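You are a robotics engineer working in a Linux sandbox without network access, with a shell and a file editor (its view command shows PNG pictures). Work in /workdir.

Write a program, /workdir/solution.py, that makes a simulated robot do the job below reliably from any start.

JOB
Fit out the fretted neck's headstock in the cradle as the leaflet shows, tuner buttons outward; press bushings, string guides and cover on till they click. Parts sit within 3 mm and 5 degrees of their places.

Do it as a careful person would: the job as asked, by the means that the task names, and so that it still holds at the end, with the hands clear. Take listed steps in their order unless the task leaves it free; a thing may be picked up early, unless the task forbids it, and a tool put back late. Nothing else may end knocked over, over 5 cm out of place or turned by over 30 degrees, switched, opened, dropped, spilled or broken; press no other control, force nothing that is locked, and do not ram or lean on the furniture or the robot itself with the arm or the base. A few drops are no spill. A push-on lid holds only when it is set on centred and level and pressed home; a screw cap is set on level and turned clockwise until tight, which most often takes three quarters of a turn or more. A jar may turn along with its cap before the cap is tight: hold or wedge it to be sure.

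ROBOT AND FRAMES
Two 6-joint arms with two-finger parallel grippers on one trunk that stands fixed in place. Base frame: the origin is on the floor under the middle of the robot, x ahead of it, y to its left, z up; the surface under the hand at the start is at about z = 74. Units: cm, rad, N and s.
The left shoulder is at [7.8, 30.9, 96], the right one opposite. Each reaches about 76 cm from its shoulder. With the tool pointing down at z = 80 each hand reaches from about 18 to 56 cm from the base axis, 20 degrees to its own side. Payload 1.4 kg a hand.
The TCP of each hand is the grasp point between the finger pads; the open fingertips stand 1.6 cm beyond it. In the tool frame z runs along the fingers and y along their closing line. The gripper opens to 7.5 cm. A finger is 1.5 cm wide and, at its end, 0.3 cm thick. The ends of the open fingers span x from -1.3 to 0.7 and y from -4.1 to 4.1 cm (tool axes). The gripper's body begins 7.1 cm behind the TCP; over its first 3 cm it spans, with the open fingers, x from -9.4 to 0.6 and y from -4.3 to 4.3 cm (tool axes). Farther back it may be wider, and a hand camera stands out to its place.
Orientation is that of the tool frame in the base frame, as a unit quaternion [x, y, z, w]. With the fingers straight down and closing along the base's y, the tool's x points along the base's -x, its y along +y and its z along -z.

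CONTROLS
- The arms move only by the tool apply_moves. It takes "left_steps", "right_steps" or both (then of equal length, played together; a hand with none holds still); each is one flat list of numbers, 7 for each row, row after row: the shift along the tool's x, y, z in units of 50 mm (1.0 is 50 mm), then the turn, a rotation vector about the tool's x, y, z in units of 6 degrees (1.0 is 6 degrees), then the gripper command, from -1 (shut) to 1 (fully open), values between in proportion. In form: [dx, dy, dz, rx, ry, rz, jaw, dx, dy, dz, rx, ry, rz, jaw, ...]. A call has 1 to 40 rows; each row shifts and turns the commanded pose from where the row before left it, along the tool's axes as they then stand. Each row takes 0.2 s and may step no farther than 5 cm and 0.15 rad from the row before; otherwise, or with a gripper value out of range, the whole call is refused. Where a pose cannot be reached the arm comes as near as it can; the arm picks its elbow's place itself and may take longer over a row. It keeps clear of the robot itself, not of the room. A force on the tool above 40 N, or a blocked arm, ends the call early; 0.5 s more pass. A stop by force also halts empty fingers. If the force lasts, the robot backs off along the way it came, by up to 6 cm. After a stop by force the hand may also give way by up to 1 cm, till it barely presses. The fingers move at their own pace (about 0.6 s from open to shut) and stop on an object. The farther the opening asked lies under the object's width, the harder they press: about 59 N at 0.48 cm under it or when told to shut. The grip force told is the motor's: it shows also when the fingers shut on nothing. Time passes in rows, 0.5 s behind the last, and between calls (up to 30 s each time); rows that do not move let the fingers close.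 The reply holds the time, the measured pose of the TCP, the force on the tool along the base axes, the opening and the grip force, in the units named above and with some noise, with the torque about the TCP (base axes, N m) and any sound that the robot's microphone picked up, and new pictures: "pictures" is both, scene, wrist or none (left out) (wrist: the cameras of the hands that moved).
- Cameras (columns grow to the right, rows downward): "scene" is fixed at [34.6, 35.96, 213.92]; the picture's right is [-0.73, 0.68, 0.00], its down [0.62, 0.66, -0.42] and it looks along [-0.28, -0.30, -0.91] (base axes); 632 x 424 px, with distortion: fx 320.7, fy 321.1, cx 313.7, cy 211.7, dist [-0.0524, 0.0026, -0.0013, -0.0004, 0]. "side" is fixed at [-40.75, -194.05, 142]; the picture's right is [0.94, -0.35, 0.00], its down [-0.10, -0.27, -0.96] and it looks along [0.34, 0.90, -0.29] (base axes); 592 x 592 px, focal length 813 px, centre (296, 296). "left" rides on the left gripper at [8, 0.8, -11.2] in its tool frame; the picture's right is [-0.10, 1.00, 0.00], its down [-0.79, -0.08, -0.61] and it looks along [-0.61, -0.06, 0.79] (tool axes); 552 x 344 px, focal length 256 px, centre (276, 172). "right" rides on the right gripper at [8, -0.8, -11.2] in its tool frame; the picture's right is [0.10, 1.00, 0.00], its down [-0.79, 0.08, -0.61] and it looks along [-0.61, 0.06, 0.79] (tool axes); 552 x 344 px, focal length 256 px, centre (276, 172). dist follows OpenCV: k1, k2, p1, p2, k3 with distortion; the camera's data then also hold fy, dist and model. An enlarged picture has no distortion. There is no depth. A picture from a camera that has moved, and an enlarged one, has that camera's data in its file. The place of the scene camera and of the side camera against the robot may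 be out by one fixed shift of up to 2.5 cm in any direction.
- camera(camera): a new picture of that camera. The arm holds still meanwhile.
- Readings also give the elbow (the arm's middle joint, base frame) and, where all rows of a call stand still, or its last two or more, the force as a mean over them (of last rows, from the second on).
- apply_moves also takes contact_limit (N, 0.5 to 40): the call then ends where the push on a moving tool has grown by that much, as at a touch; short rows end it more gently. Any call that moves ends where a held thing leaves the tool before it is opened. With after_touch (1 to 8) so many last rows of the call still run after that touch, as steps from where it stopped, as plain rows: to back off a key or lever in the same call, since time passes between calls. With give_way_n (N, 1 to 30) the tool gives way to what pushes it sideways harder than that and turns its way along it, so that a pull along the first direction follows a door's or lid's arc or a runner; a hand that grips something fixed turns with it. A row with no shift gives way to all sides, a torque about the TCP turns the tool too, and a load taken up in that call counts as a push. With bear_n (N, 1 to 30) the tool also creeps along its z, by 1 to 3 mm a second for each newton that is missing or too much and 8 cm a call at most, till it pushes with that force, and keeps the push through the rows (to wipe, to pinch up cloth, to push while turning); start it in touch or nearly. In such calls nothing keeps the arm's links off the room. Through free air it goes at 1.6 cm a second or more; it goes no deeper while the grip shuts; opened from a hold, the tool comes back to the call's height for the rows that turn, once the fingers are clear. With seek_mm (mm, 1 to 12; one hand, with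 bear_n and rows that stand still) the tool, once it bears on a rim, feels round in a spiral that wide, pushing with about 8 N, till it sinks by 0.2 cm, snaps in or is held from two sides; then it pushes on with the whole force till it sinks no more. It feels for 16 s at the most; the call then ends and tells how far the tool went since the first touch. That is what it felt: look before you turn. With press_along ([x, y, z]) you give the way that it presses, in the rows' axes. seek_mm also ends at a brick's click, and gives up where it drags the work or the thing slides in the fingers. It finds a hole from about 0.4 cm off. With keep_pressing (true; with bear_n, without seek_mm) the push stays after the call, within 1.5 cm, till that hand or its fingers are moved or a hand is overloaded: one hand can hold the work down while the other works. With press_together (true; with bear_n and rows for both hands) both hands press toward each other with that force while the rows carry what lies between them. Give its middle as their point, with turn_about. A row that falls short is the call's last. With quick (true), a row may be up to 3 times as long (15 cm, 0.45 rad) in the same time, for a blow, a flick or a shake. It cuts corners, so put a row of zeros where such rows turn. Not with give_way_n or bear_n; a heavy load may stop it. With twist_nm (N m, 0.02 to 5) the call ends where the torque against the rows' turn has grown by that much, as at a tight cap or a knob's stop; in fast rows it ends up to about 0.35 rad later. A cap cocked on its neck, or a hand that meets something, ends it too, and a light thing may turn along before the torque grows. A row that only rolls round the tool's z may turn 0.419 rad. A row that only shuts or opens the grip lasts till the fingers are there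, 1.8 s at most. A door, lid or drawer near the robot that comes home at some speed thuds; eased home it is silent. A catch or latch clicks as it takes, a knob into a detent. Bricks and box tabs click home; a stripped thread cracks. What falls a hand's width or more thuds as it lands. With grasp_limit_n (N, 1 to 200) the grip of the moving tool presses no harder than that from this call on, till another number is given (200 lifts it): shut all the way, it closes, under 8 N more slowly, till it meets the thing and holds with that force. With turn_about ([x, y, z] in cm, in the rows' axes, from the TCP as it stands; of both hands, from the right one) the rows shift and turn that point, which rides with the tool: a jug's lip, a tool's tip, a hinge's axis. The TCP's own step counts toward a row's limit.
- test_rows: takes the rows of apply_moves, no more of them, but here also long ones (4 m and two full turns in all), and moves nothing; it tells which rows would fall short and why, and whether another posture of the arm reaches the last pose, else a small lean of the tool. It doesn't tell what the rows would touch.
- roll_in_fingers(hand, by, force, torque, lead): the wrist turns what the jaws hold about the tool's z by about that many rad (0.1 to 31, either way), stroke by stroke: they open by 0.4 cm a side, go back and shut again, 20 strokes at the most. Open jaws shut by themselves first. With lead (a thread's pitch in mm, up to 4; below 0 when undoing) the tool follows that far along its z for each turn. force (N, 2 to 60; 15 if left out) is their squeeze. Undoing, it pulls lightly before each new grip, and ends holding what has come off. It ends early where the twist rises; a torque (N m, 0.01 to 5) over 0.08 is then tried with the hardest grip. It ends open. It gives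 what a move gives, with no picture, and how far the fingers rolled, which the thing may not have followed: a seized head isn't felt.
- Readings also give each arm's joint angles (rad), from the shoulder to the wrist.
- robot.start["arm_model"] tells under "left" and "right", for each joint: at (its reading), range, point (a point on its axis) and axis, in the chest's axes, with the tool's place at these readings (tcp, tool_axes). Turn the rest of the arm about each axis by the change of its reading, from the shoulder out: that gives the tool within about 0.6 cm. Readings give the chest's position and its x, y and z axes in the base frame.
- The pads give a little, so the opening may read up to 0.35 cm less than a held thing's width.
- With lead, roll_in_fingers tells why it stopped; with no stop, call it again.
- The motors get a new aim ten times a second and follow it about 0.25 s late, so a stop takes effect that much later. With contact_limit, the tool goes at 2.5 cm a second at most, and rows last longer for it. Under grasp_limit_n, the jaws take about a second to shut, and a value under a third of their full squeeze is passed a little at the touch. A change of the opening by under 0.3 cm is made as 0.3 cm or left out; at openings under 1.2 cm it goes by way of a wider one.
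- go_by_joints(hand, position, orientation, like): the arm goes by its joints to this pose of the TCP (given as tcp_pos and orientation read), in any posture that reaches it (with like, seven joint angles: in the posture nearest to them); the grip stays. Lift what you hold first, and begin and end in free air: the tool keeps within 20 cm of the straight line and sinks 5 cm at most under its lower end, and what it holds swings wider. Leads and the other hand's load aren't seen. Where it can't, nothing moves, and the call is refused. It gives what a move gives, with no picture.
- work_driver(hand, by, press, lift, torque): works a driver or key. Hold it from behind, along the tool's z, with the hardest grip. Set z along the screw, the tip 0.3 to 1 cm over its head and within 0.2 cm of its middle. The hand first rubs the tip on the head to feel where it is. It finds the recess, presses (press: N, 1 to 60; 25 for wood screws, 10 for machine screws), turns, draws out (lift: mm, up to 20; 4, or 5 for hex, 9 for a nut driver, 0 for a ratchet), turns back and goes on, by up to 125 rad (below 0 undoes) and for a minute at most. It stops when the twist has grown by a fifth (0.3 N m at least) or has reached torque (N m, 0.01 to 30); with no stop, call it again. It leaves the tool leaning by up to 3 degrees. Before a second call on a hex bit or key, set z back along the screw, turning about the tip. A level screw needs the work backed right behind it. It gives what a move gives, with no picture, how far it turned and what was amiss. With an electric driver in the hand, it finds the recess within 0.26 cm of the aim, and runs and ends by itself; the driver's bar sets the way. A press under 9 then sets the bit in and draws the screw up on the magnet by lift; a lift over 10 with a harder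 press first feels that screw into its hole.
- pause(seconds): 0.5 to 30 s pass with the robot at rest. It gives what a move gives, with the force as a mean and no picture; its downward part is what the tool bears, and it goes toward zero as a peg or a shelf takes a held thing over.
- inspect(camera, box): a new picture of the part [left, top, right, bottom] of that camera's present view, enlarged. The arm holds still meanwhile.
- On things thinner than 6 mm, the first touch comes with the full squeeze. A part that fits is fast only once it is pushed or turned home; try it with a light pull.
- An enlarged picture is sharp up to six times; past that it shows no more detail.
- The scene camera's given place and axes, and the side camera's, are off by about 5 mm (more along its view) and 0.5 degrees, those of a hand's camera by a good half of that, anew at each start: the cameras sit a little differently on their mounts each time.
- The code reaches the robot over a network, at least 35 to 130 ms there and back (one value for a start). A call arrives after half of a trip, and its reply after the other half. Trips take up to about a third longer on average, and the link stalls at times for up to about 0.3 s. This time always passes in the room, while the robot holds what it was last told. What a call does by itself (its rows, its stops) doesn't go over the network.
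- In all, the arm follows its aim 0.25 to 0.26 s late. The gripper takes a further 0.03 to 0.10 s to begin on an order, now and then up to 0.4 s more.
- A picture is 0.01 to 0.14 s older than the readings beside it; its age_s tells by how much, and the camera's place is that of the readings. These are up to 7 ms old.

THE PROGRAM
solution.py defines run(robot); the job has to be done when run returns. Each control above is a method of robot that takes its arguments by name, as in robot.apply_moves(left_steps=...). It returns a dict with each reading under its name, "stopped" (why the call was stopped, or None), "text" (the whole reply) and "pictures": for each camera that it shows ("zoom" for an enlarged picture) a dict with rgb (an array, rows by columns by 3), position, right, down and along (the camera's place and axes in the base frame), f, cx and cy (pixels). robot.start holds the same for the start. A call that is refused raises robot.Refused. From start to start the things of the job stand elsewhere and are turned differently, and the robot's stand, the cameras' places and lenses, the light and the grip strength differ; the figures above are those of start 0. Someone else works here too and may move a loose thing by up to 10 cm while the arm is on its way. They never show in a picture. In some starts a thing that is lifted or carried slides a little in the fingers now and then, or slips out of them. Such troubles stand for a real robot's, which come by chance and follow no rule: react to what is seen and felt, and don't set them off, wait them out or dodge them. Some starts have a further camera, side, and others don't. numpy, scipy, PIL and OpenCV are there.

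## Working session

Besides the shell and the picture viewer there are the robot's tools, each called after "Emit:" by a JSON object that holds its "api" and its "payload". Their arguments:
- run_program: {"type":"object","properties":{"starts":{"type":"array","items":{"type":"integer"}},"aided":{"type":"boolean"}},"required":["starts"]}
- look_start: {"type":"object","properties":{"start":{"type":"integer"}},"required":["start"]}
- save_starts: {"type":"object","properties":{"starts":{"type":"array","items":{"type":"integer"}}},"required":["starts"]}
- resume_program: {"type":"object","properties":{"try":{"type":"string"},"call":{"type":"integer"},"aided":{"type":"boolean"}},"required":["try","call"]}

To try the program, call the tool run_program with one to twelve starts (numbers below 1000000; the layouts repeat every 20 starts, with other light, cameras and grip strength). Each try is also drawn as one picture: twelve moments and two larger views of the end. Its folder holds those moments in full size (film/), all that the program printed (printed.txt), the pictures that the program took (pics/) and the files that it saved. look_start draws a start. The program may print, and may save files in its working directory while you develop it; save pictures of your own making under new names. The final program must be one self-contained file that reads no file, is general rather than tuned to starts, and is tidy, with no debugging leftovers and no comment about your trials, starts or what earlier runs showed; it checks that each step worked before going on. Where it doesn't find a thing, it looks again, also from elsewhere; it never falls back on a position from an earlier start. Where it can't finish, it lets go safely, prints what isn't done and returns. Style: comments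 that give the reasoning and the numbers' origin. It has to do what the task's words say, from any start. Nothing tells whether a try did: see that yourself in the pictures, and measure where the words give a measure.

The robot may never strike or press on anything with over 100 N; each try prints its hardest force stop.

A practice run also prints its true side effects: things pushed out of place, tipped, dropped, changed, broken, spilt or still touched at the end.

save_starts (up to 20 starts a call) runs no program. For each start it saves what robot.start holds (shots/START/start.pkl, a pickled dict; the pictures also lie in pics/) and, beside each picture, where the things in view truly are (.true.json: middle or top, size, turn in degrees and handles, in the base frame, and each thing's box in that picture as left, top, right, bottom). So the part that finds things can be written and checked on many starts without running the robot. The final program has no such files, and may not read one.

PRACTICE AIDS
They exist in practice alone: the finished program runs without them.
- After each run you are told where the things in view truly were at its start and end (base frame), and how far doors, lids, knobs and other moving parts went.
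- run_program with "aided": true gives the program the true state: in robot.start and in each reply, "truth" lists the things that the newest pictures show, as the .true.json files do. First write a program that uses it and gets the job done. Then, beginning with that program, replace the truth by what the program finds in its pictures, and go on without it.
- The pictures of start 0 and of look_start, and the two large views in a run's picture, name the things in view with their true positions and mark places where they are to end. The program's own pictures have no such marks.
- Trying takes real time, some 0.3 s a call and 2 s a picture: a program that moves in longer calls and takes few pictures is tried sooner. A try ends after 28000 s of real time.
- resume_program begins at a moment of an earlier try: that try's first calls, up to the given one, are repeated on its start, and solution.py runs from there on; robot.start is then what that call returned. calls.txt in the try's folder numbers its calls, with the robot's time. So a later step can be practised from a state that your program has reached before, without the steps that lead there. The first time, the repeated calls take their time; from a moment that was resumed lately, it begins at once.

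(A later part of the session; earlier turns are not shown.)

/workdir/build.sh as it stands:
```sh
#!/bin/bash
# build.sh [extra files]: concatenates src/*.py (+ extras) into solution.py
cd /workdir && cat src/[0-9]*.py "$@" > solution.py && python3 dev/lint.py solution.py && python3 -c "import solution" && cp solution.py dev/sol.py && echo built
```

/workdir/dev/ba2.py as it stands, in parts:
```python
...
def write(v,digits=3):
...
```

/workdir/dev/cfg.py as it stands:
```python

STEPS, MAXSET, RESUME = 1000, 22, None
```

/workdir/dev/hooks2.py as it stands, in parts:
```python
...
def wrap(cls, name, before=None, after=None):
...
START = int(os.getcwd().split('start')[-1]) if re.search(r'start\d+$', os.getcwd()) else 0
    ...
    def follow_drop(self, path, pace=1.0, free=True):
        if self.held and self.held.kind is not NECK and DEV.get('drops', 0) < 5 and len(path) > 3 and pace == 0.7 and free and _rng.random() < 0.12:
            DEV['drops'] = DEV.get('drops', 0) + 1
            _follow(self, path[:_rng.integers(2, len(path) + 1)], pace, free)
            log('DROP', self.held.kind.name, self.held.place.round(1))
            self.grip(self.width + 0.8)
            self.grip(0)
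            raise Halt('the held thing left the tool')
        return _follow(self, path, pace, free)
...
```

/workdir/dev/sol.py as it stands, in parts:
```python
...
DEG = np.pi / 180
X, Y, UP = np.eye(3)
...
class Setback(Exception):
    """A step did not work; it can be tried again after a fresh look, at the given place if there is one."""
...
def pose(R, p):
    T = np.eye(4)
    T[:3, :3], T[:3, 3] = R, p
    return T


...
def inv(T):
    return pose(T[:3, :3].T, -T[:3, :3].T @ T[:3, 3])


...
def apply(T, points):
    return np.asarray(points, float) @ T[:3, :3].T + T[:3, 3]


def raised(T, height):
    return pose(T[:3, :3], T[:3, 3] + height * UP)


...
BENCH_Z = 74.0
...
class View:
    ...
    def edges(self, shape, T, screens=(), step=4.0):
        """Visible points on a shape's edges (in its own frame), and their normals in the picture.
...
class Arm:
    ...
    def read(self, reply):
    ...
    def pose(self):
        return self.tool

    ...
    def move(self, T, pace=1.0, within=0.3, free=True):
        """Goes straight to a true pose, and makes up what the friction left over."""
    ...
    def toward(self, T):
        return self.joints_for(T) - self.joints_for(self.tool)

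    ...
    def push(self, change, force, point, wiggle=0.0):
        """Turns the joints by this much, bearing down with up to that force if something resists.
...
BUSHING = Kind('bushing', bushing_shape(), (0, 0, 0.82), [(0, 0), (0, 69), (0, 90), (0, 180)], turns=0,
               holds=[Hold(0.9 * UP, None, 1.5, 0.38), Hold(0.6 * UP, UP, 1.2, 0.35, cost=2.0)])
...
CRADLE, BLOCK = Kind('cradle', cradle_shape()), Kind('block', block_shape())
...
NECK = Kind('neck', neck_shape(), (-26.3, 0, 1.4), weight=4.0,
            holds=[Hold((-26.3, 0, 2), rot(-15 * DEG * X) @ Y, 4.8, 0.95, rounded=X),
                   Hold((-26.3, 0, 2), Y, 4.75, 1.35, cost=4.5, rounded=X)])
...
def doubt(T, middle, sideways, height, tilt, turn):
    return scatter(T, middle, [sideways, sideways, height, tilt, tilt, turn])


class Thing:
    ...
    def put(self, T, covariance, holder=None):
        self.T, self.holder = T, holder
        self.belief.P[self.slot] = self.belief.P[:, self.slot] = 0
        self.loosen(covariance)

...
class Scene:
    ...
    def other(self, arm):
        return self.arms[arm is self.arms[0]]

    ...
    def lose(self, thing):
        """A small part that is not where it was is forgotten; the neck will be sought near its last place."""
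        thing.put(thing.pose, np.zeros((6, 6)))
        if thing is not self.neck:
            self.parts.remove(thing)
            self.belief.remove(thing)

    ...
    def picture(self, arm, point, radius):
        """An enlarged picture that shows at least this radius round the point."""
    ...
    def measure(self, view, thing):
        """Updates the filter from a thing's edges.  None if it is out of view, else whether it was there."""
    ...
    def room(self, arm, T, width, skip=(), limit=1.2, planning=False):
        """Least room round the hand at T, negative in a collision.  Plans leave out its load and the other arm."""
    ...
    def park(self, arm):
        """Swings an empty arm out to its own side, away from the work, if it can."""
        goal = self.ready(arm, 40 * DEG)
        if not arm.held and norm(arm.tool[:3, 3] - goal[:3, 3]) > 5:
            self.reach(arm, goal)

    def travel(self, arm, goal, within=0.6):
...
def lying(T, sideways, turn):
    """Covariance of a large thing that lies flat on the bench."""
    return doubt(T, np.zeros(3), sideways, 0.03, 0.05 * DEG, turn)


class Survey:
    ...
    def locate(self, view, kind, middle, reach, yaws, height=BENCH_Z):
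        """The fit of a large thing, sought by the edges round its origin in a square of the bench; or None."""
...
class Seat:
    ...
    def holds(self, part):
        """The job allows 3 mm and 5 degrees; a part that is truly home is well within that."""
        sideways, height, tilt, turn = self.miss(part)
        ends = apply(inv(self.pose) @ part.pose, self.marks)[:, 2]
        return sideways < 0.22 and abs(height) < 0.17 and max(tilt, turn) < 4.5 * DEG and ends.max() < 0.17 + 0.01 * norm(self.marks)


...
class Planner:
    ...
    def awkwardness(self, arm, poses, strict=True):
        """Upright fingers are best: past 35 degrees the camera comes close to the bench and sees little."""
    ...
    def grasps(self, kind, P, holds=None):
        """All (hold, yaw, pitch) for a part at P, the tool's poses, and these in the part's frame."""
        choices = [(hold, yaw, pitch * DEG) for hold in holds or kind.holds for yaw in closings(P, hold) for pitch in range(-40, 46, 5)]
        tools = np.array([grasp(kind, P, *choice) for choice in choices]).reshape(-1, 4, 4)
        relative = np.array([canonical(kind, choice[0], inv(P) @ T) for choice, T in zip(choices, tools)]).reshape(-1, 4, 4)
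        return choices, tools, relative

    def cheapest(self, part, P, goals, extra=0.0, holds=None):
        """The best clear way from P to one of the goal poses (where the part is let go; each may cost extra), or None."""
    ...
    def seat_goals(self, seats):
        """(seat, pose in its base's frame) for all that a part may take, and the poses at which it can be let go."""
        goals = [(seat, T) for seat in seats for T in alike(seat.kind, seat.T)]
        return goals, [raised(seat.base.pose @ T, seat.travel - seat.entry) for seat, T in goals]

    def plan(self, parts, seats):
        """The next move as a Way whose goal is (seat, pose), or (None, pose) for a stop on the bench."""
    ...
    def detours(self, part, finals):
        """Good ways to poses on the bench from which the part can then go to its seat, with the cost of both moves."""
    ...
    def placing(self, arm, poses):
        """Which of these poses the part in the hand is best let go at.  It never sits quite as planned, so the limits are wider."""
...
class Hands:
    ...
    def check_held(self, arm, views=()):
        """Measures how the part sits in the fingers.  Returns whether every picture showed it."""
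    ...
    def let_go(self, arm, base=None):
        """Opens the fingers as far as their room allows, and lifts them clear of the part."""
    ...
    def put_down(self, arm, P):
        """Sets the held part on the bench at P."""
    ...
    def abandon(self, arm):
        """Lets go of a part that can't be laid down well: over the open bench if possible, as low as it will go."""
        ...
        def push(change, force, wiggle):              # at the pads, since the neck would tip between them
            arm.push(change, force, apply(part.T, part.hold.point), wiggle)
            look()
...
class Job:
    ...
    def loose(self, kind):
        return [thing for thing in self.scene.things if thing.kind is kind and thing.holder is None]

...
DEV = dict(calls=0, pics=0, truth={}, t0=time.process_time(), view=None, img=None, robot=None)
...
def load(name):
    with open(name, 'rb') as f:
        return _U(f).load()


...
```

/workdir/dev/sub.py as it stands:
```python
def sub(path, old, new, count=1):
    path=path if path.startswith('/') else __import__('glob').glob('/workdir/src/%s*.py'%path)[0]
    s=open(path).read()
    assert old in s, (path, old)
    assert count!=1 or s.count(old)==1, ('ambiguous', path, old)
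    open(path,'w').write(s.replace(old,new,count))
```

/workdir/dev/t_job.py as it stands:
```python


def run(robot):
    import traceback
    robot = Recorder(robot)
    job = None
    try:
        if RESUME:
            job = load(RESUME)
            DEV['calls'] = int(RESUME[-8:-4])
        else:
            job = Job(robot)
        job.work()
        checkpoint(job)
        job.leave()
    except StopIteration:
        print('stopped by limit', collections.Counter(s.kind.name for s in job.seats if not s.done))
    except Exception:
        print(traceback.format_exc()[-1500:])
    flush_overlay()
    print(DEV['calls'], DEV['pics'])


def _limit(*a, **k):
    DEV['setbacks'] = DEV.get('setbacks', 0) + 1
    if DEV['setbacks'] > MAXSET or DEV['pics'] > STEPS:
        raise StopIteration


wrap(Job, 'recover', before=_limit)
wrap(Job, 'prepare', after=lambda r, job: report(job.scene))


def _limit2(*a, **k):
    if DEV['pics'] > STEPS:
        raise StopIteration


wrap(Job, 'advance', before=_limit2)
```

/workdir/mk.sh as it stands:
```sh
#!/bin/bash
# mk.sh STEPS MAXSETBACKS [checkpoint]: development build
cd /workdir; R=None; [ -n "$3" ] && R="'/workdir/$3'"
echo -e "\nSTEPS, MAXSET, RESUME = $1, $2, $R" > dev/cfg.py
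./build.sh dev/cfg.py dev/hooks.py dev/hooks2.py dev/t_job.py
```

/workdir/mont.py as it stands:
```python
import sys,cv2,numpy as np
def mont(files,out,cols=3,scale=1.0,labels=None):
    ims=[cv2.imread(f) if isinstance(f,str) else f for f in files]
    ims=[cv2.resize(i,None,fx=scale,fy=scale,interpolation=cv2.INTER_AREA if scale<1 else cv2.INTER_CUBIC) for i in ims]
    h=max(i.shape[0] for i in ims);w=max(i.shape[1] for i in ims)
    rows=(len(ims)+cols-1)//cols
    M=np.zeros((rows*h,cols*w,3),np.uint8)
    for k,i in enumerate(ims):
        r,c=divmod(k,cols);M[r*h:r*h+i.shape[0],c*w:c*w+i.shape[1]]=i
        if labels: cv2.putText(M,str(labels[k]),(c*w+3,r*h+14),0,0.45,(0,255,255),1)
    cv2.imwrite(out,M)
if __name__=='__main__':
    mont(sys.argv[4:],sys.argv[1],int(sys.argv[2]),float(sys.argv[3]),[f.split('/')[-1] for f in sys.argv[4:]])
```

```bash
cd /workdir/dev && cat sub.py && cat > /tmp/x.py <<'E'
from sub import sub
sub('3', """        self.coarse = {}

    def project""", """        self.coarse, self.rough = {}, False

    def project""")
sub('5', """        slack = fit.slack
""", """        slack = fit.slack * (16 if view.rough else 1)
""")
sub('5', """    def measure(self, view, thing):
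        \"\"\"Updates the filter from a thing's edges.  None if it is out of view, else whether it was there.\"\"\"
        fit, held = self.fit(view, thing), thing.holder in self.arms
        if fit.count < (12 if held else 20):
            return None
        if fit.support < thing.kind.support * (0.8 if held else 1) or fit.surprise > 6:       # the fingers shade their load
            return False
""", """    def measure(self, view, thing, least=None):
        \"\"\"Updates the filter from a thing's edges.  None if it is out of view, else whether it was there.\"\"\"
        fit, held = self.fit(view, thing), thing.holder in self.arms
        if fit.count < (12 if held else 20):
            return None
        least = least or thing.kind.support * (0.8 if held else 1)            # the fingers shade their load
        if fit.support < least or fit.surprise > 6:
            return False
""")
sub('5', """        thing.put(thing.pose, np.zeros((6, 6)))
        if thing is not self.neck:
""", """        thing.put(thing.pose, lying(thing.pose, 0.4, 1 * DEG))
        if thing is not self.neck:
""")
sub('7', """def lying(T, sideways, turn):
    \"\"\"Covariance of a large thing that lies flat on the bench.\"\"\"
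    return doubt(T, np.zeros(3), sideways, 0.03, 0.05 * DEG, turn)


""", "")
sub('5', """class Thing:
""", """def lying(T, sideways, turn):
    \"\"\"Covariance of a large thing that lies flat on the bench.\"\"\"
    return doubt(T, np.zeros(3), sideways, 0.03, 0.05 * DEG, turn)


class Thing:
""")
sub('7', """    def locate(self, view, kind, middle, reach, yaws, height=BENCH_Z):""", """    def locate(self, view, kind, middle, reach, yaws, height=BENCH_Z, least=0.55):""")
sub('7', "        best = (0.55, None)\n", "        best = (least, None)\n")
sub('7', """        for _ in range(len(self.outlooks)):
            inward""", """        for least in np.linspace(0.72, 0.55, len(self.outlooks)):       # a clear sight is worth a second look
            inward""")
sub('7', """                view = scene.picture(arm, apply(arm.camera, 30 * UP), 30)
""", """                view = scene.picture(arm, apply(arm.camera, 30 * UP), 30)
                view.rough = True                     # from so far, one edge of a board passes for the next
""")
sub('7', """self.locate(view, CRADLE, (50, 2), 18, np.array([84, 90, 96]) * DEG))""", """self.locate(view, CRADLE, (50, 2), 18, np.arange(84, 97, 6) * DEG, least=least))""")
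sub('7', """self.locate(view, NECK, (36, -7), 20, np.arange(78, 103, 6) * DEG))""", """self.locate(view, NECK, (36, -7), 20, np.arange(78, 103, 6) * DEG, least=least))""")
sub('7', """        scene, proofs = self.scene, 0
        for arm in scene.arms[::-1]:
            scene.park(scene.other(arm))
""", """        scene = self.scene
        for arm in scene.arms[::-1]:
            scene.park(scene.other(arm))
            proofs = 0
""")
sub('7', """                    for other in scene.things:
                        scene.measure(view, other)
                    proofs += thing is scene.cradle and scene.fit(view, thing).core > 0.5
            if not proofs:
                raise Setback('the cradle is not where it seemed')
""", """                    # With nothing on them yet they show most of their edges; a poorer fit is a false one.
                    seen = {other: scene.measure(view, other, least=0.62) for other in scene.things}
                    proofs += 1 if seen[thing] and scene.fit(view, thing).core > 0.5 else -1
            if proofs < 1:
                raise Setback('the cradle and the neck are not where they seemed')
""")
sub('9a', """    def put_down(self, arm, P):
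        \"\"\"Sets the held part on the bench at P.\"\"\"
        part = arm.held
        self.scene.travel(arm, raised(P, 2.0) @ inv(part.T), within=0.3)
        with contextlib.suppress(Setback):            # however it sits in the fingers, it has to be set down
            self.check_held(arm)
        arm.move(raised(P, 0.35) @ inv(part.T), pace=0.5, within=0.2)
        arm.push(arm.toward(raised(arm.tool, P[2, 3] - part.pose[2, 3] - 0.25)), 0.5, apply(part.T, part.kind.balance))
        P = pose(P[:3, :3], np.r_[part.pose[:2, 3], P[2, 3]])
        self.let_go(arm)
        part.put(P, doubt(P, part.kind.balance, 0.3, 0.04, 2 * DEG, 5 * DEG))
""", """    def put_down(self, arm, P):
        \"\"\"Sets the held part on the bench at P.  Returns False if it had slipped, and so may lie any way.\"\"\"
        part, sure = arm.held, True
        self.scene.travel(arm, raised(P, 2.0) @ inv(part.T), within=0.3)
        try:
            self.check_held(arm)
        except Setback:                               # however it sits in the fingers, it has to be set down
            sure = False
        try:
            arm.move(raised(P, 0.35) @ inv(part.T), pace=0.5, within=0.2)
            arm.push(arm.toward(raised(arm.tool, P[2, 3] - part.pose[2, 3] - 0.25)), 0.5, apply(part.T, part.kind.balance))
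        except Halt:                                  # it hangs lower than it seemed, and has met the bench
            sure = False
        P = pose(P[:3, :3], np.r_[part.pose[:2, 3], P[2, 3]])
        self.let_go(arm)
        part.put(P, doubt(P, part.kind.balance, 0.3, 0.04, 2 * DEG, 5 * DEG))
        return sure
""")
sub('9a', """        arm.move(raised(arm.tool, -drop), pace=0.4, free=False)
""", """        with contextlib.suppress(Halt):
            arm.move(raised(arm.tool, -drop), pace=0.4, free=False)
""")
sub('9b', """            hands.put_down(arm, goal)
            if way.falls:
""", """            if not hands.put_down(arm, goal) or way.falls:
""")
sub('9b', """                self.hands.put_down(arm, stops[self.planner.placing(arm, stops)])
            except Setback:
                if part is scene.neck:
                    raise
                self.hands.abandon(arm)
                self.doubts.append(part.place)
""", """                if self.hands.put_down(arm, stops[self.planner.placing(arm, stops)]):
                    return
            except Setback:
                if part is scene.neck:
                    raise
                self.hands.abandon(arm)
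            self.doubts.append(part.place)
            scene.lose(part)
""")
sub('8', "max(tilt, turn) < 4.5 * DEG", "max(tilt, turn) < 4 * DEG")
E
python3 - < /tmp/x.py; cd ..; ./mk.sh 1000 22; grep -nE "PLAN|SETBACK|HALT|DROP|CHECKPOINT" runs/026_start1002/log.txt | cut -c1-160 | tail -50 | head -20
```

```text
def sub(path, old, new, count=1):
    path=path if path.startswith('/') else __import__('glob').glob('/workdir/src/%s*.py'%path)[0]
    s=open(path).read()
    assert old in s, (path, old)
    assert count!=1 or s.count(old)==1, ('ambiguous', path, old)
    open(path,'w').write(s.replace(old,new,count))
built
499:[c913 p305 cpu64] CHECKPOINT 913 time None
517:[c943 p315 cpu65] CHECKPOINT 943 time None
518:[c943 p315 cpu67] PLAN bushing [53.6 27.1 74.7] left cost 9.3 hold 0 yaw -259 pitch 5 open 2.0 STOPOVER [38.1 -1.1 74.4]
539:[c975 p322 cpu68] CHECKPOINT 975 time 1170.3
540:[c975 p322 cpu69] PLAN bushing [38.4 -1.5 74.7] right cost 2.4 hold 0 yaw -60 pitch -35 open 2.5 seat [-3.8 -2.4  0.6]
574:[c1043 p344 cpu72] CHECKPOINT 1043 time None
591:[c1072 p352 cpu72] CHECKPOINT 1072 time None
592:[c1072 p352 cpu77] SETBACK no grasp for a bushing
600:[c1084 p355 cpu77] CHECKPOINT 1084 time None
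601:[c1084 p355 cpu82] SETBACK no grasp for a bushing
607:[c1095 p358 cpu82] CHECKPOINT 1095 time None
608:[c1095 p358 cpu86] SETBACK no grasp for a bushing
614:[c1106 p361 cpu87] CHECKPOINT 1106 time None
615:[c1106 p361 cpu91] SETBACK no grasp for a bushing
622:[c1117 p364 cpu91] CHECKPOINT 1117 time None
623:[c1117 p364 cpu95] SETBACK no grasp for a bushing
629:[c1128 p367 cpu96] CHECKPOINT 1128 time None
630:[c1128 p367 cpu100] SETBACK no grasp for a bushing
637:[c1140 p370 cpu100] CHECKPOINT 1140 time None
638:[c1140 p370 cpu104] SETBACK no grasp for a bushing
```

```bash
cd /workdir/dev && cat > /tmp/t.py <<'E'
from data import *
J=load('../runs/026_start1002/ck/1084.pkl'); S=J.scene; P=J.planner
for part in J.loose(BUSHING):
    print(part.place, np.arccos(part.pose[2,2])/DEG, apply(inv(S.cradle.T),part.place))
    ch,tools,rel=P.grasps(BUSHING,part.pose)
    res=[]
    for c,T in zip(ch,tools):
        for arm in S.arms:
            aw=P.awkwardness(arm,T[None])[0]
            if aw<30:
                for play in (0.5,0.25):
                    res.append((round(S.room(arm,T,c[0].width+play,skip=[part],limit=0.45,planning=True),2),play,arm.side,BUSHING.holds.index(c[0]),round(c[1]/DEG),round(c[2]/DEG),round(aw,1)))
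    for r in sorted(res,reverse=True)[:12]: print(r)
E
python3 - < /tmp/t.py; cd ..; python3 mont.py v/a.png 3 0.6 runs/026_start1002/ov/35[0-5].jpg
```

```text
[53.36452465  3.32295377 77.15165283] 0.12766400270838668 [1.56801121 4.79618545 3.17984987]
(np.float64(-0.1), 0.5, 'right', 0, 0, 45, np.float64(5.2))
(np.float64(-0.1), 0.5, 'left', 0, 0, 45, np.float64(5.2))
(np.float64(-0.1), 0.25, 'right', 0, 15, 45, np.float64(5.1))
(np.float64(-0.1), 0.25, 'right', 0, 0, 45, np.float64(5.2))
(np.float64(-0.1), 0.25, 'left', 0, 15, 45, np.float64(5.3))
(np.float64(-0.1), 0.25, 'left', 0, 0, 45, np.float64(5.2))
(np.float64(-0.13), 0.25, 'left', 0, 210, -10, np.float64(1.8))
(np.float64(-0.14), 0.5, 'right', 0, 15, 45, np.float64(5.1))
(np.float64(-0.14), 0.5, 'right', 0, 0, 40, np.float64(2.8))
(np.float64(-0.14), 0.5, 'left', 0, 15, 45, np.float64(5.3))
(np.float64(-0.14), 0.5, 'left', 0, 0, 40, np.float64(2.8))
(np.float64(-0.14), 0.25, 'right', 0, 0, 40, np.float64(2.8))
```

View /workdir/v/a.png

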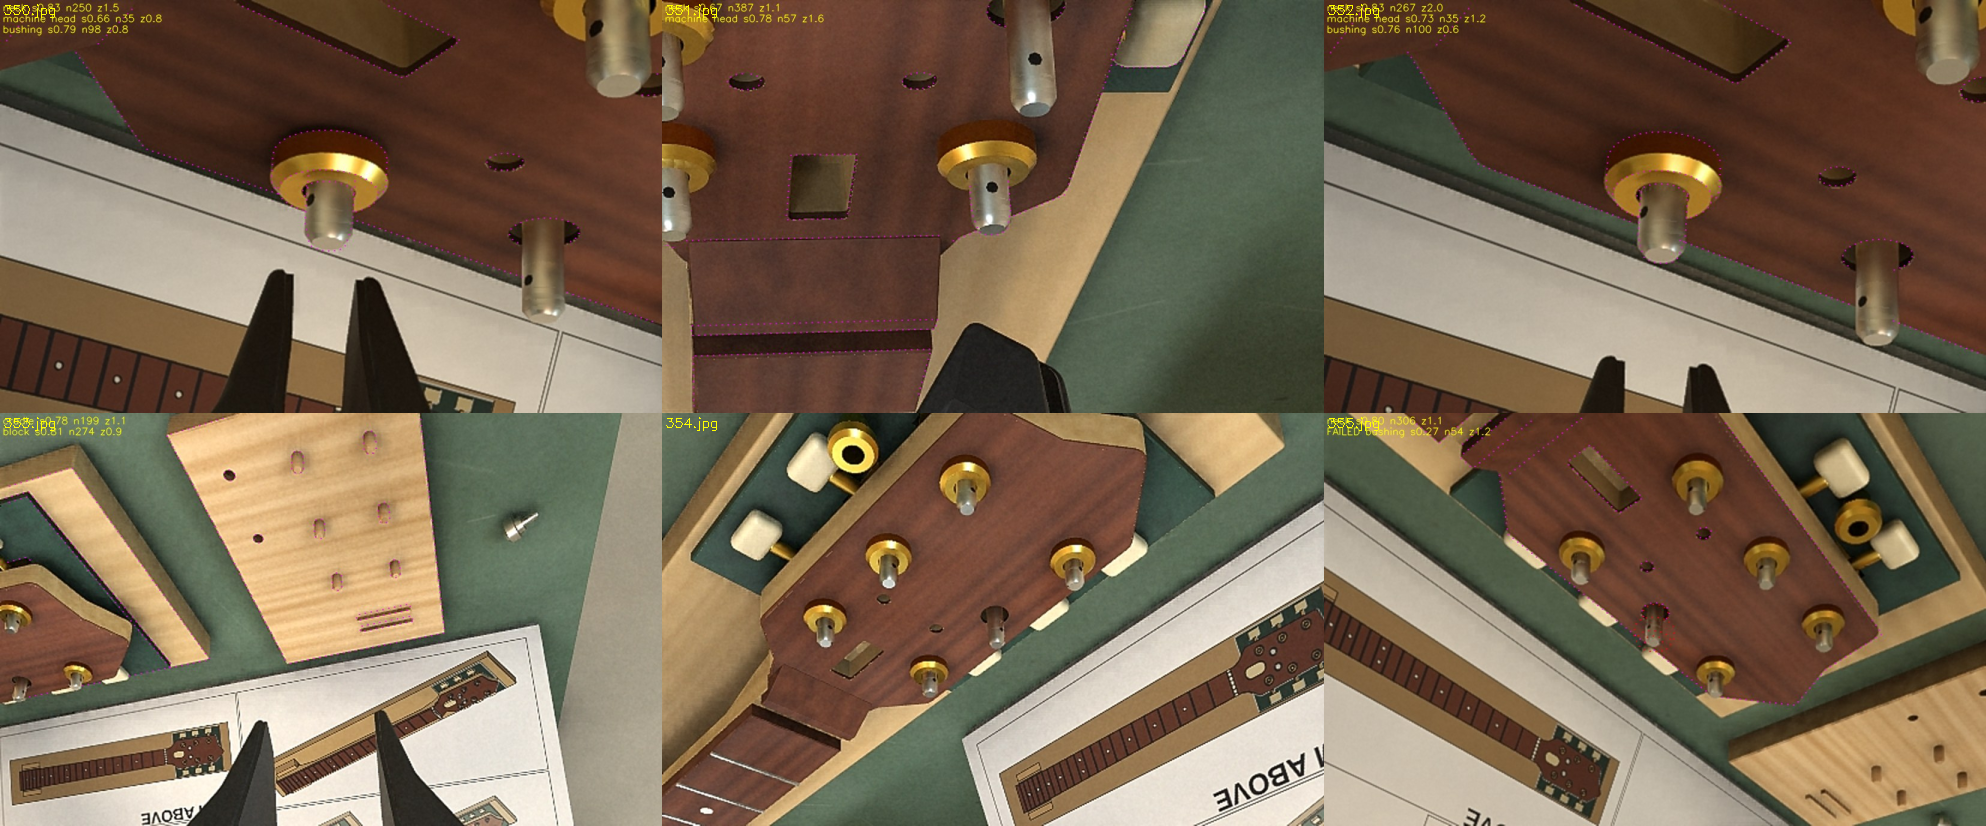

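```bash
cd /workdir/dev && cat > /tmp/x.py <<'E'
from sub import sub
sub('8', """        self.scene, self.rooms, self.failures = scene, {}, []
""", """        self.scene, self.rooms, self.failures = scene, {}, []
        self.least_room = self.CLEAR
""")
sub('8', """where 1 is a slightly awkward pose
""", """where 1 is a slightly awkward pose
    CLEAR, GRAZING = 0.02, -0.15                      # least room round the fingers: as a rule, and as a last resort
""")
sub('8', "if room > 0.02 else np.inf", "if room > self.least_room else np.inf")
sub('8', """        self.rooms = {}
        kind, (goals, poses) = parts[0].kind, self.seat_goals(seats)
        ways = [way._replace(goal=goals[way.goal]) for part in parts if (way := self.cheapest(part, part.pose, poses))]
        if kind.rests and not any(way.cost < self.REGRASP + 4 for way in ways):
            ways += [way for part in parts for way in self.detours(part, poses)]
            for remedy in (self.righting, self.moving, self.clearing):
                ways = ways or list(filter(None, map(remedy, parts)))
        if not ways:
            raise Setback(f'no grasp for a {kind.name}')
        return min(ways, key=lambda way: way.cost)
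""", """        kind, (goals, poses) = parts[0].kind, self.seat_goals(seats)
        for least_room in (self.CLEAR, self.GRAZING):
            self.rooms, self.least_room = {}, least_room
            ways = [way._replace(goal=goals[way.goal]) for part in parts if (way := self.cheapest(part, part.pose, poses))]
            if kind.rests and not any(way.cost < self.REGRASP + 4 for way in ways):
                ways += [way for part in parts for way in self.detours(part, poses)]
                for remedy in (self.righting, self.moving, self.clearing):
                    ways = ways or list(filter(None, map(remedy, parts)))
            if ways:
                return min(ways, key=lambda way: way.cost)
        raise Setback(f'no grasp for a {kind.name}')
""")
sub('8', """        self.rooms = {}
        axes = [tool_axes""", """        self.rooms, self.least_room = {}, self.CLEAR
        axes = [tool_axes""")
E
python3 - < /tmp/x.py; cd ..; ./mk.sh 1000 22; cd dev; cat > /tmp/t.py <<'E'
from data import *
J=load('../runs/026_start1002/ck/1084.pkl')
J.planner.plan(J.loose(BUSHING), [s for s in J.seats if s.kind is BUSHING and not s.done])
E
python3 - < /tmp/t.py; cd ..; cat src/1_maths.py | head -60; cat src/2_shapes.py | sed -n 95,290p
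```

```text
built
[c0 p0 cpu6] PLAN bushing [53.4  3.3 77.2] left cost 10.7 hold 0 yaw 0 pitch 40 open 2.0 seat [ 0.  -2.4  0.6]
"""Fit out a guitar headstock: machine heads, neck, bushings, string guides, cover and nut.

The fits leave about half a millimetre, while the arms' readings are out by a centimetre.  So the
program keeps a model of the bench, fits it to the edges in the hand cameras' pictures, and learns
the arms' errors along with the places of the things in one Kalman filter.  One hand works; the
other watches from the side, which gives the depth that a single camera lacks.

Units are cm, rad and N.  Poses are 4 x 4 matrices; a twist is (shift, rotation vector).
"""
import collections
import contextlib
import functools
import itertools
import re

import cv2
import numpy as np
from scipy.spatial import ConvexHull, cKDTree
from scipy.spatial.transform import Rotation

DEG = np.pi / 180
X, Y, UP = np.eye(3)
norm = np.linalg.norm


class Setback(Exception):
    """A step did not work; it can be tried again after a fresh look, at the given place if there is one."""

    def __init__(self, reason, place=None):
        super().__init__(reason)
        self.place = place


class Halt(Exception):
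    """An arm has met something, or has lost its load."""


# ------------------------------------------------------------------------------------ poses

def rot(vector):
    return cv2.Rodrigues(np.asarray(vector, float))[0]


def unrot(R):
    return cv2.Rodrigues(R)[0].ravel()


def pose(R, p):
    T = np.eye(4)
    T[:3, :3], T[:3, 3] = R, p
    return T


def at(x, y, z, yaw=0.0):
    return pose(rot([0, 0, yaw]), [x, y, z])


def twist(x):
    return pose(rot(x[3:]), x[:3])



def oblong(xs, ys, z):
    return level([(xs[0], ys[0]), (xs[1], ys[0]), (xs[1], ys[1]), (xs[0], ys[1])], z)


def line(points):
    points = np.asarray(points, float)
    return np.stack([points[:-1], points[1:]], 1)


def loop(points):
    return line(np.vstack([points, points[:1]]))


def span(middle, half):
    return middle - half, middle + half


# All sizes below are measured from close-up pictures of the parts.  The frames of the cradle and
# of the neck have their origin under the middle pair of posts, with x toward the headstock's tip.
BENCH_Z = 74.0
PITCH, ROW = 3.8, 2.4
POSTS = [(i * PITCH, j * ROW) for j in (-1, 1) for i in (-1, 0, 1)]

BOARD_TOP, BOARD_HALF, BOARD_END, BOARD_LENGTH = 1.97, 6.62, 9.69, 69.05
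PLATE_TOP, PLATE_BACK, PLATE_FRONT, PLATE_HALF, POCKET_HALF = 2.33, -6.78, 7.18, 6.18, 1.08
SADDLE_BACK, SADDLE_FRONT, SADDLE_GAP, SADDLE_HALF, SADDLE_TOP = -55.36, -49.3, 2.77, 4.61, 4.37
TUNER_HALF, TUNER_HEIGHT, NECK_SEAT = 0.97, 1.07, 3.12


def cradle_shape():
    board_x, board_y = (BOARD_END - BOARD_LENGTH, BOARD_END), span(0, BOARD_HALF)
    plate_x, plate_y, plate_z = (PLATE_BACK, PLATE_FRONT), span(0, PLATE_HALF), (BOARD_TOP, PLATE_TOP)
    saddle_x, floor = (SADDLE_BACK, SADDLE_FRONT), BOARD_TOP + TUNER_HEIGHT
    # The plate is a lattice of bars round the pockets, so that their floors count as seen.
    cuts_x = np.r_[PLATE_BACK, np.ravel([span(i * PITCH, POCKET_HALF) for i in (-1, 0, 1)]), PLATE_FRONT]
    cuts_y = np.r_[-PLATE_HALF, span(-ROW, POCKET_HALF), span(ROW, POCKET_HALF), PLATE_HALF]
    solids = [box(board_x, board_y, (0, BOARD_TOP)), box(saddle_x, span(0, SADDLE_GAP), (BOARD_TOP, floor))]
    solids += [box(xs, plate_y, plate_z) for xs in cuts_x.reshape(-1, 2)]
    solids += [box(plate_x, ys, plate_z) for ys in cuts_y.reshape(-1, 2)]
    creases = [loop(oblong(span(x, POCKET_HALF), span(y, POCKET_HALF), z)) for x, y in POSTS for z in plate_z]
    creases += [loop(oblong(plate_x, plate_y, z)) for z in plate_z]
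    creases += [loop(oblong(board_x, board_y, BOARD_TOP)), loop(oblong(saddle_x, span(0, SADDLE_GAP), floor))]
    for side in (-1, 1):
        inner, lip, outer = side * SADDLE_GAP, side * (SADDLE_GAP + 0.5), side * SADDLE_HALF
        solids.append(np.vstack([box(saddle_x, (inner, outer), (BOARD_TOP, SADDLE_TOP - 0.5)),
                                 oblong(saddle_x, (lip, outer), SADDLE_TOP)]))
        creases += [loop(oblong(saddle_x, (lip, outer), SADDLE_TOP)),
                    loop(oblong(saddle_x, (inner, outer), BOARD_TOP))]
    return Shape(map(Solid, solids), creases)


BLOCK_X, BLOCK_Y, BLOCK_TOP = 19.2, -1.4, 1.32        # its usual place by the cradle
BLOCK_HALF_X, BLOCK_HALF_Y = 5.2, 7.83
PEG_X, PEG_STEP_X, PEG_Y, PEG_STEP_Y, PEG_RADIUS, PEG_TOP = -0.21, 3.2, 5.48, 3.5, 0.26, 2.19
RAIL_X, RAIL_Y, RAIL_HALF, RAIL_GAP, RAIL_TOP = 1.8, -5.34, 1.61, 0.51, 1.54


def block_shape():
    xs, ys = span(0, BLOCK_HALF_X), span(0, BLOCK_HALF_Y)
    peg = lathe((PEG_RADIUS, BLOCK_TOP), (PEG_RADIUS, PEG_TOP - 0.1), (PEG_RADIUS / 2, PEG_TOP), sides=12)
    solids = [Solid(box(xs, ys, (0, BLOCK_TOP)))]
    solids += [Solid(peg + [PEG_X + i * PEG_STEP_X, PEG_Y - j * PEG_STEP_Y, 0], 'wood')
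               for i in (0, 1) for j in (0, 1, 2)]
    solids += [Solid(box(span(RAIL_X, RAIL_HALF), span(y, 0.12), (BLOCK_TOP, RAIL_TOP)), 'wood')
               for y in span(RAIL_Y, RAIL_GAP)]
    holes = [loop(ring(0.25, BLOCK_TOP, PEG_X - PEG_STEP_X, PEG_Y - j * PEG_STEP_Y, 12)) for j in (0, 1)]
    return Shape(solids, [loop(oblong(xs, ys, BLOCK_TOP))] + holes)


HEAD_TOP, HOLE_RADIUS = 1.36, 0.5
GUIDE_X, GUIDE_Y, GUIDE_HOLE = -1.9, 1.2, 0.23
RECESS_X, RECESS_HALF_X, RECESS_HALF_Y = -5.3, 1.16, 0.49
RAMP_FOOT, RAMP_KNEE, RAMP_TOP = -7.21, -8.49, 2.29
SLOT_X, SLOT_HALF, SLOT_FLOOR = -9.3, 0.34, 1.87
FRETBOARD_TOP, NECK_HALF, HEEL_X, HEEL_HALF = 2.41, 2.13, -56.25, 2.81
HEAD_OUTLINE = [(-7.51, 2.31), (-5.64, 4.00), (5.89, 3.68), (6.50, 0.99), (7.86, -1.20),
                (5.29, -3.67), (-5.68, -3.96), (-7.50, -2.30)]


def neck_shape():
    across, (back, front) = span(0, NECK_HALF), span(SLOT_X, SLOT_HALF)
    board = [(back, NECK_HALF), (HEEL_X, HEEL_HALF), (HEEL_X, -HEEL_HALF), (back, -NECK_HALF)]
    solids = [np.vstack([level(HEAD_OUTLINE, 0), level(HEAD_OUTLINE, HEAD_TOP)]),
              np.vstack([box((front, RAMP_FOOT), across, (0, HEAD_TOP)), oblong((front, RAMP_KNEE), across, RAMP_TOP)]),
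              box((back, front), across, (0, SLOT_FLOOR)),
              np.vstack([level(board, 0.8), level(board, FRETBOARD_TOP)]),
              box((HEEL_X, HEEL_X + 8), span(0, HEEL_HALF - 0.1), (0, 0.8))]
    creases = [loop(ring(HOLE_RADIUS, HEAD_TOP, x, y)) for x, y in POSTS]
    creases += [loop(ring(GUIDE_HOLE, HEAD_TOP, GUIDE_X, y, 16)) for y in span(0, GUIDE_Y)]
    creases += [loop(oblong(span(RECESS_X, RECESS_HALF_X), span(0, RECESS_HALF_Y), HEAD_TOP)),
                line(level(HEAD_OUTLINE, HEAD_TOP)), loop(level(board, FRETBOARD_TOP)),
                loop(oblong((front, RAMP_KNEE), across, RAMP_TOP))]
    creases += [line([(x, -NECK_HALF, z), (x, NECK_HALF, z)])
                for x, z in ((back, SLOT_FLOOR), (front, SLOT_FLOOR), (RAMP_FOOT, HEAD_TOP))]
    return Shape(map(Solid, solids), creases)


COLLAR_RADIUS, COLLAR_TOP, POST_RADIUS, POST_KNEE, POST_TIP, POST_TOP = 0.46, 1.53, 0.29, 3.51, 0.22, 3.77
SHAFT_RADIUS, SHAFT_Z, BUTTON_HALF, BUTTON_NEAR, BUTTON_FAR, BUTTON_THICK = 0.19, 0.79, 0.9, 2.2, 3.39, 0.28


def tuner_shape():
    """A machine head: origin under the post, button toward +y."""
    shaft = lathe((SHAFT_RADIUS, TUNER_HALF - 0.05), (SHAFT_RADIUS, BUTTON_NEAR + 0.1), sides=12)
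    return Shape([
        Solid(box(span(0, TUNER_HALF), span(0, TUNER_HALF), (0, TUNER_HEIGHT), 0.12), 'gold'),
        Solid(lathe((COLLAR_RADIUS, TUNER_HEIGHT - 0.05), (COLLAR_RADIUS, COLLAR_TOP - 0.1),
                    (POST_RADIUS, COLLAR_TOP), sides=16), 'gold'),
        Solid(lathe((POST_RADIUS, COLLAR_TOP - 0.05), (POST_RADIUS, POST_KNEE), (POST_TIP, POST_TOP)), 'steel'),
        Solid(shaft[:, [0, 2, 1]] + SHAFT_Z * UP, 'gold'),
        Solid(box(span(0, BUTTON_HALF), (BUTTON_NEAR, BUTTON_FAR), span(SHAFT_Z, BUTTON_THICK), 0.25), 'pale')])


SLEEVE_RADIUS, SLEEVE_TOP, FLANGE_RADIUS, FLANGE_KNEE = 0.46, 0.75, 0.72, 1.09
BUSHING_RIM, BUSHING_TOP, BORE_RADIUS = 0.63, 1.23, 0.32


def bushing_shape():
    return Shape([Solid(lathe((SLEEVE_RADIUS - 0.05, 0), (SLEEVE_RADIUS, 0.07), (SLEEVE_RADIUS, SLEEVE_TOP + 0.05)), 'gold'),
                  Solid(lathe((FLANGE_RADIUS, SLEEVE_TOP), (FLANGE_RADIUS, FLANGE_KNEE),
                              (BUSHING_RIM, BUSHING_TOP), sides=32), 'gold')],
                 [loop(ring(BORE_RADIUS, z)) for z in (0, BUSHING_TOP)] + [loop(ring(BUSHING_RIM, BUSHING_TOP))])


PIN_RADIUS, PIN_TOP, STEP_RADIUS, STEP_TOP = 0.19, 0.78, 0.38, 1.08
KNOB_RADIUS, KNOB_KNEE, KNOB_RIM, KNOB_TOP = 0.59, 1.58, 0.42, 1.7


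def guide_shape():
    return Shape([Solid(lathe((PIN_RADIUS / 2, 0), (PIN_RADIUS, 0.15), (PIN_RADIUS, PIN_TOP + 0.05), sides=16), 'steel'),
                  Solid(lathe((STEP_RADIUS, PIN_TOP), (STEP_RADIUS, STEP_TOP + 0.05)), 'steel'),
                  Solid(lathe((KNOB_RADIUS, STEP_TOP), (KNOB_RADIUS, KNOB_KNEE), (KNOB_RIM, KNOB_TOP), sides=32), 'steel')],
                 [loop(ring(KNOB_RIM, KNOB_TOP)), loop(ring(KNOB_RADIUS, KNOB_KNEE))])


TAB_HALF_X, TAB_HALF_Y, TAB_TOP, COVER_HALF_X, COVER_HALF_Y, COVER_TOP = 1.12, 0.39, 0.67, 1.7, 0.94, 1.2


def cover_shape():
    layers = []
    for inset, z in ((0, TAB_TOP), (0, COVER_TOP - 0.17), (0.05, COVER_TOP - 0.05), (0.17, COVER_TOP)):
        disc = ring(COVER_HALF_Y - inset, z, sides=32)
        layers += [disc[disc[:, 0] * side > -0.01] + [side * (COVER_HALF_X - COVER_HALF_Y), 0, 0] for side in (-1, 1)]
    return Shape([Solid(box(span(0, TAB_HALF_X), span(0, TAB_HALF_Y), (0, TAB_TOP + 0.05), 0.05), 'pale'),
                  Solid(np.vstack(layers), 'pale')])


NUT_HALF_X, NUT_HALF_Y, NUT_TOP, GROOVE_STEP = 0.3, 2.15, 1.11, 0.7


def nut_shape():
    xs, ys = span(0, NUT_HALF_X), span(0, NUT_HALF_Y)
    grooves = [line([(x, i * GROOVE_STEP + side * 0.05, NUT_TOP) for x in xs]) for i in np.arange(6) - 2.5 for side in (-1, 1)]
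    return Shape([Solid(box(xs, ys, (0, NUT_TOP)), 'pale')], [loop(oblong(xs, ys, NUT_TOP))] + grooves)


# A finger's cross-sections from the tip back: tool z, x of the back and front edges, and y of the
# inner and outer faces, counted from half the opening.
FINGER = [(1.6, -0.4, 0.62, -0.02, 0.286), (-1.16, -2.9, 0.65, 0.07, 0.763), (-3.5, -5.05, 0.66, 0.23, 1.73),
          (-4.6, -9.2, 0.66, 0.25, 2.2), (-7.1, -9.4, 0.66, 0.3, 3.2)]
TIP_Z, TIP_BACK, TIP_FRONT = FINGER[0][:3]


def finger_shape(side):
    """One finger; its creases are the edges that outline it in its own hand's camera."""
    cuts = np.array([oblong((back, front), (side * inner, side * outer), z) for z, back, front, inner, outer in FINGER])
    creases = [line(cuts[0, :3]), line(cuts[:3, 0]), line(cuts[:3, 2])]
    return Shape([Solid(cuts[i:i + 2].reshape(-1, 3)) for i in range(len(cuts) - 1)], creases)


FINGERS = {side: finger_shape(side) for side in (-1, 1)}
# The gripper's body, its motor and the camera on its stalk, each 0.6 cm larger than it is.
HAND_BODY = Shape(map(Solid, [box((-10, 1.2), span(0, 5.6), (-10.7, -6.6)), box((-8.2, -0.6), span(0, 3.8), (-18, -10)),
                              box((-1, 10.6), span(0, 2.6), (-14.5, -9.6))]))
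GRIPPER = Shape(HAND_BODY.solids[:1])
# What stands round the cradle, in its frame, each 1 cm larger than it is: the window sill that
# overhangs the heel end, the leaflet on its stand, and the wall.
ROOM = Shape(map(Solid, [box((-75, -17.8), (-30, -6.2), (18.5, 25.5)),
                         np.vstack([oblong((-14.5, 30), (-30, -10), 0), oblong((-14.5, 30), (-30, -20), 30)]),
                         box((-75, 50), (-40, -24.5), (0, 60))]))
BENCH_X, BENCH_Y = (-62.0, 33.0), (-10.8, 25.8)       # the part of the top that is open from above
# The robot's own platform and mast in the base frame.  It keeps the corners of the gripper's body, the
# fingertips and the camera away from two boxes within them; the gaps are what test_rows allows, with
# 0.5 cm more (1.5 for the camera) since a command runs ahead of the hand.
TRUNK = Shape(map(Solid, [box((-14, 13), (-44, 44), (80, 89.5)), box((-8, 3), (-5, 5), (89, 150))]))
TRUNK_CORES = [((-14, -44, 80), (13, 44, 84.8)), ((-8, -5, 80), (3, 5, 150))]
SHY_POINTS = [(x, side * y, z) for x, y, z in ((-8.4, 5, -6.1), (-0.6, 4.6, -5.2), (0.3, 4.2, 1.5), (9.6, 0.8, -12.4))
              for side in (-1, 1)]
SHY_GAPS = np.repeat([5.3, 5.8, 4.0, 5.4], 2)
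```

```bash
cd /workdir && cat dev/t_job.py mk.sh; grep -n "PLAN neck" -A22 runs/026_start140/log.txt | cut -c1-200 | head -60
```

```text
def run(robot):
    import traceback
    robot = Recorder(robot)
    job = None
    try:
        if RESUME:
            job = load(RESUME)
            DEV['calls'] = int(RESUME[-8:-4])
        else:
            job = Job(robot)
        job.work()
        checkpoint(job)
        job.leave()
    except StopIteration:
        print('stopped by limit', collections.Counter(s.kind.name for s in job.seats if not s.done))
    except Exception:
        print(traceback.format_exc()[-1500:])
    flush_overlay()
    print(DEV['calls'], DEV['pics'])


def _limit(*a, **k):
    DEV['setbacks'] = DEV.get('setbacks', 0) + 1
    if DEV['setbacks'] > MAXSET or DEV['pics'] > STEPS:
        raise StopIteration


wrap(Job, 'recover', before=_limit)
wrap(Job, 'prepare', after=lambda r, job: report(job.scene))


def _limit2(*a, **k):
    if DEV['pics'] > STEPS:
        raise StopIteration


wrap(Job, 'advance', before=_limit2)
#!/bin/bash
# mk.sh STEPS MAXSETBACKS [checkpoint]: development build
cd /workdir; R=None; [ -n "$3" ] && R="'/workdir/$3'"
echo -e "\nSTEPS, MAXSET, RESUME = $1, $2, $R" > dev/cfg.py
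./build.sh dev/cfg.py dev/hooks.py dev/hooks2.py dev/t_job.py
245:[c487 p167 cpu39] PLAN neck [ 33.3 -38.   75.4] right cost 6.1 hold 1 yaw -268 pitch -30 open 5.8 seat [0.  0.  3.1]
246-[c488 p167 cpu39]   grip right 5.75 -> 5.75
247-[c494 p169 cpu39]   confirm [ 33.24 -37.94  75.44] in tool [-2.42 -0.12  4.6 ] TRUTH fretted neck [33.9, -36.1, 75.3] yaw -88.0 tilt 0
248-[c497 p169 cpu39]     move right [ 33.24 -37.97  78.45] lean30 miss [-0.04 -0.04  0.02] in 3
249-[c499 p171 cpu39]   confirm [ 33.23 -37.93  75.44] in tool [-1.57 -0.06  2.6 ] TRUTH fretted neck [33.9, -36.1, 75.3] yaw -88.0 tilt 0
250-[c500 p171 cpu39]     move right [ 33.23 -37.97  76.27] lean30 miss [-0.23 -0.03 -0.13] in 1
251-[c502 p173 cpu39]   confirm [ 33.23 -37.94  75.44] in tool [-0.37 -0.22  0.59] TRUTH fretted neck [33.9, -36.1, 75.2] yaw -88.0 tilt 0
252-[c510 p173 cpu39]     creep [ 0.  -4.9  0.  -5.5  2.4 -1.2] got [ -6.  -12.2   1.   -8.6 -15.6  -2.7] tcp [0.272 0.098 0.064] in 8 left [0.  0.8 0.  2.9 7.3 0.4]
253-[c512 p175 cpu39]   confirm [ 33.22 -37.94  75.44] in tool [-0.3   0.09  0.73] TRUTH fretted neck [33.9, -36.1, 75.2] yaw -88.0 tilt 0
254-[c513 p175 cpu39]   grip right 0.00 -> 4.76
255-[c514 p175 cpu39]     move right [ 33.24 -37.9   77.73] lean29 miss [ 0.    0.05 -0.14] in 1
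256-[c515 p176 cpu39]   held [0.01 0.   0.16] tilt 0.3
257-[c515 p176 cpu39] INSERT neck [0.  0.  3.1]
258-[c521 p176 cpu40]   watch from [22.1  6.1 99.6] worker eye [ 47.6 -31.   96.5] [ 47.03 -29.09  83.14] lean28
259-[c522 p176 cpu40] TEXT taken
260-[c523 p178 cpu40]   observe xy [-0.08   0.143] h 4.000 tilt 0.5 turn 0.2 sd [0.038 0.072 0.055 0.354 0.209 0.155] TRUTH fretted neck [47.8, -27.4, 82.1] yaw -90.0 tilt 1
261-[c526 p178 cpu40]     move right [ 47.01 -29.18  82.27] lean29 miss [-0.02  0.02 -0.14] in 3
262-[c527 p178 cpu40] TEXT taken
263-[c528 p180 cpu40]   observe xy [-0.048  0.042] h 2.857 tilt 0.2 turn 0.0 sd [0.035 0.065 0.052 0.343 0.185 0.139] TRUTH fretted neck [47.7, -27.5, 81.1] yaw -90.0 tilt 1
264-[c536 p180 cpu40]     creep [ 0.   0.   0.  -6.3  3.  -0.3] got [ 2.6  0.8 -0.7 -5.2  0.7  5.9] tcp [ 0.078  0.143 -0.036] in 8 left [ 0.   0.   0.   0.7  5.6 -2.3]
265-[c537 p180 cpu40] TEXT taken
266-[c538 p182 cpu41]   observe xy [0.148 0.109] h 2.900 tilt 0.4 turn 0.3 sd [0.035 0.065 0.053 0.345 0.179 0.138] TRUTH fretted neck [47.8, -27.4, 81.0] yaw -91.0 tilt 1
267-[c541 p182 cpu41]     creep [ 0.   0.   0.  -1.1  4.6 -4.7] got [ 0.3  0.6 -0.5  0.   3.  -2.9] tcp [ 0.033 -0.015  0.018] in 3 left [ 0.   0.   0.  -0.4  2.  -1.1]
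```

```bash
cd /workdir && python3 - <<'E'
s=open('dev/hooks2.py').read()
s=s.replace("""        if self.held and self.held.kind is not NECK and DEV.get('drops', 0) < 5 and len(path) > 3 and pace == 0.7 and free and _rng.random() < 0.12:
""","""        small = START < 2000 and self.held and self.held.kind is not NECK and DEV.get('drops', 0) < 5 and len(path) > 3 and pace == 0.7 and free and _rng.random() < 0.12
        large = START >= 2000 and self.held and self.held.kind is NECK and DEV.get('drops', 0) < 1 and len(path) > 2 and pace == 0.3 and free and (len(path) > 4 or _rng.random() < 0.3)
        if small or large:
""")
s+="""
if START >= 2000:
    def _stop(job, kind, seats):
        if kind is BUSHING:
            raise StopIteration
    wrap(Job, 'advance', before=_stop)
"""
open('dev/hooks2.py','w').write(s)
E
./mk.sh 600 12; grep -c SLIDE runs/02[2-6]_start???/log.txt | awk -F: '{s+=$2} END {print s, NR}'; grep -h "left the tool" runs/02[2-6]_start???/log.txt | cut -c1-200
```

```text
built
12 38
[c302 p121 cpu37] STOPPED stopped in row 6 (left hand): the held thing left the tool; the commanded pose is now the measured one
[c302 p121 cpu37] TEXT stopped in row 6 (left hand): the held thing left the tool; the commanded pose is now the measured one
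[c303 p121 cpu37] HALT the left arm: stopped in row 6 (left hand): the held thing left the tool; the commanded pose is now the measured one
```

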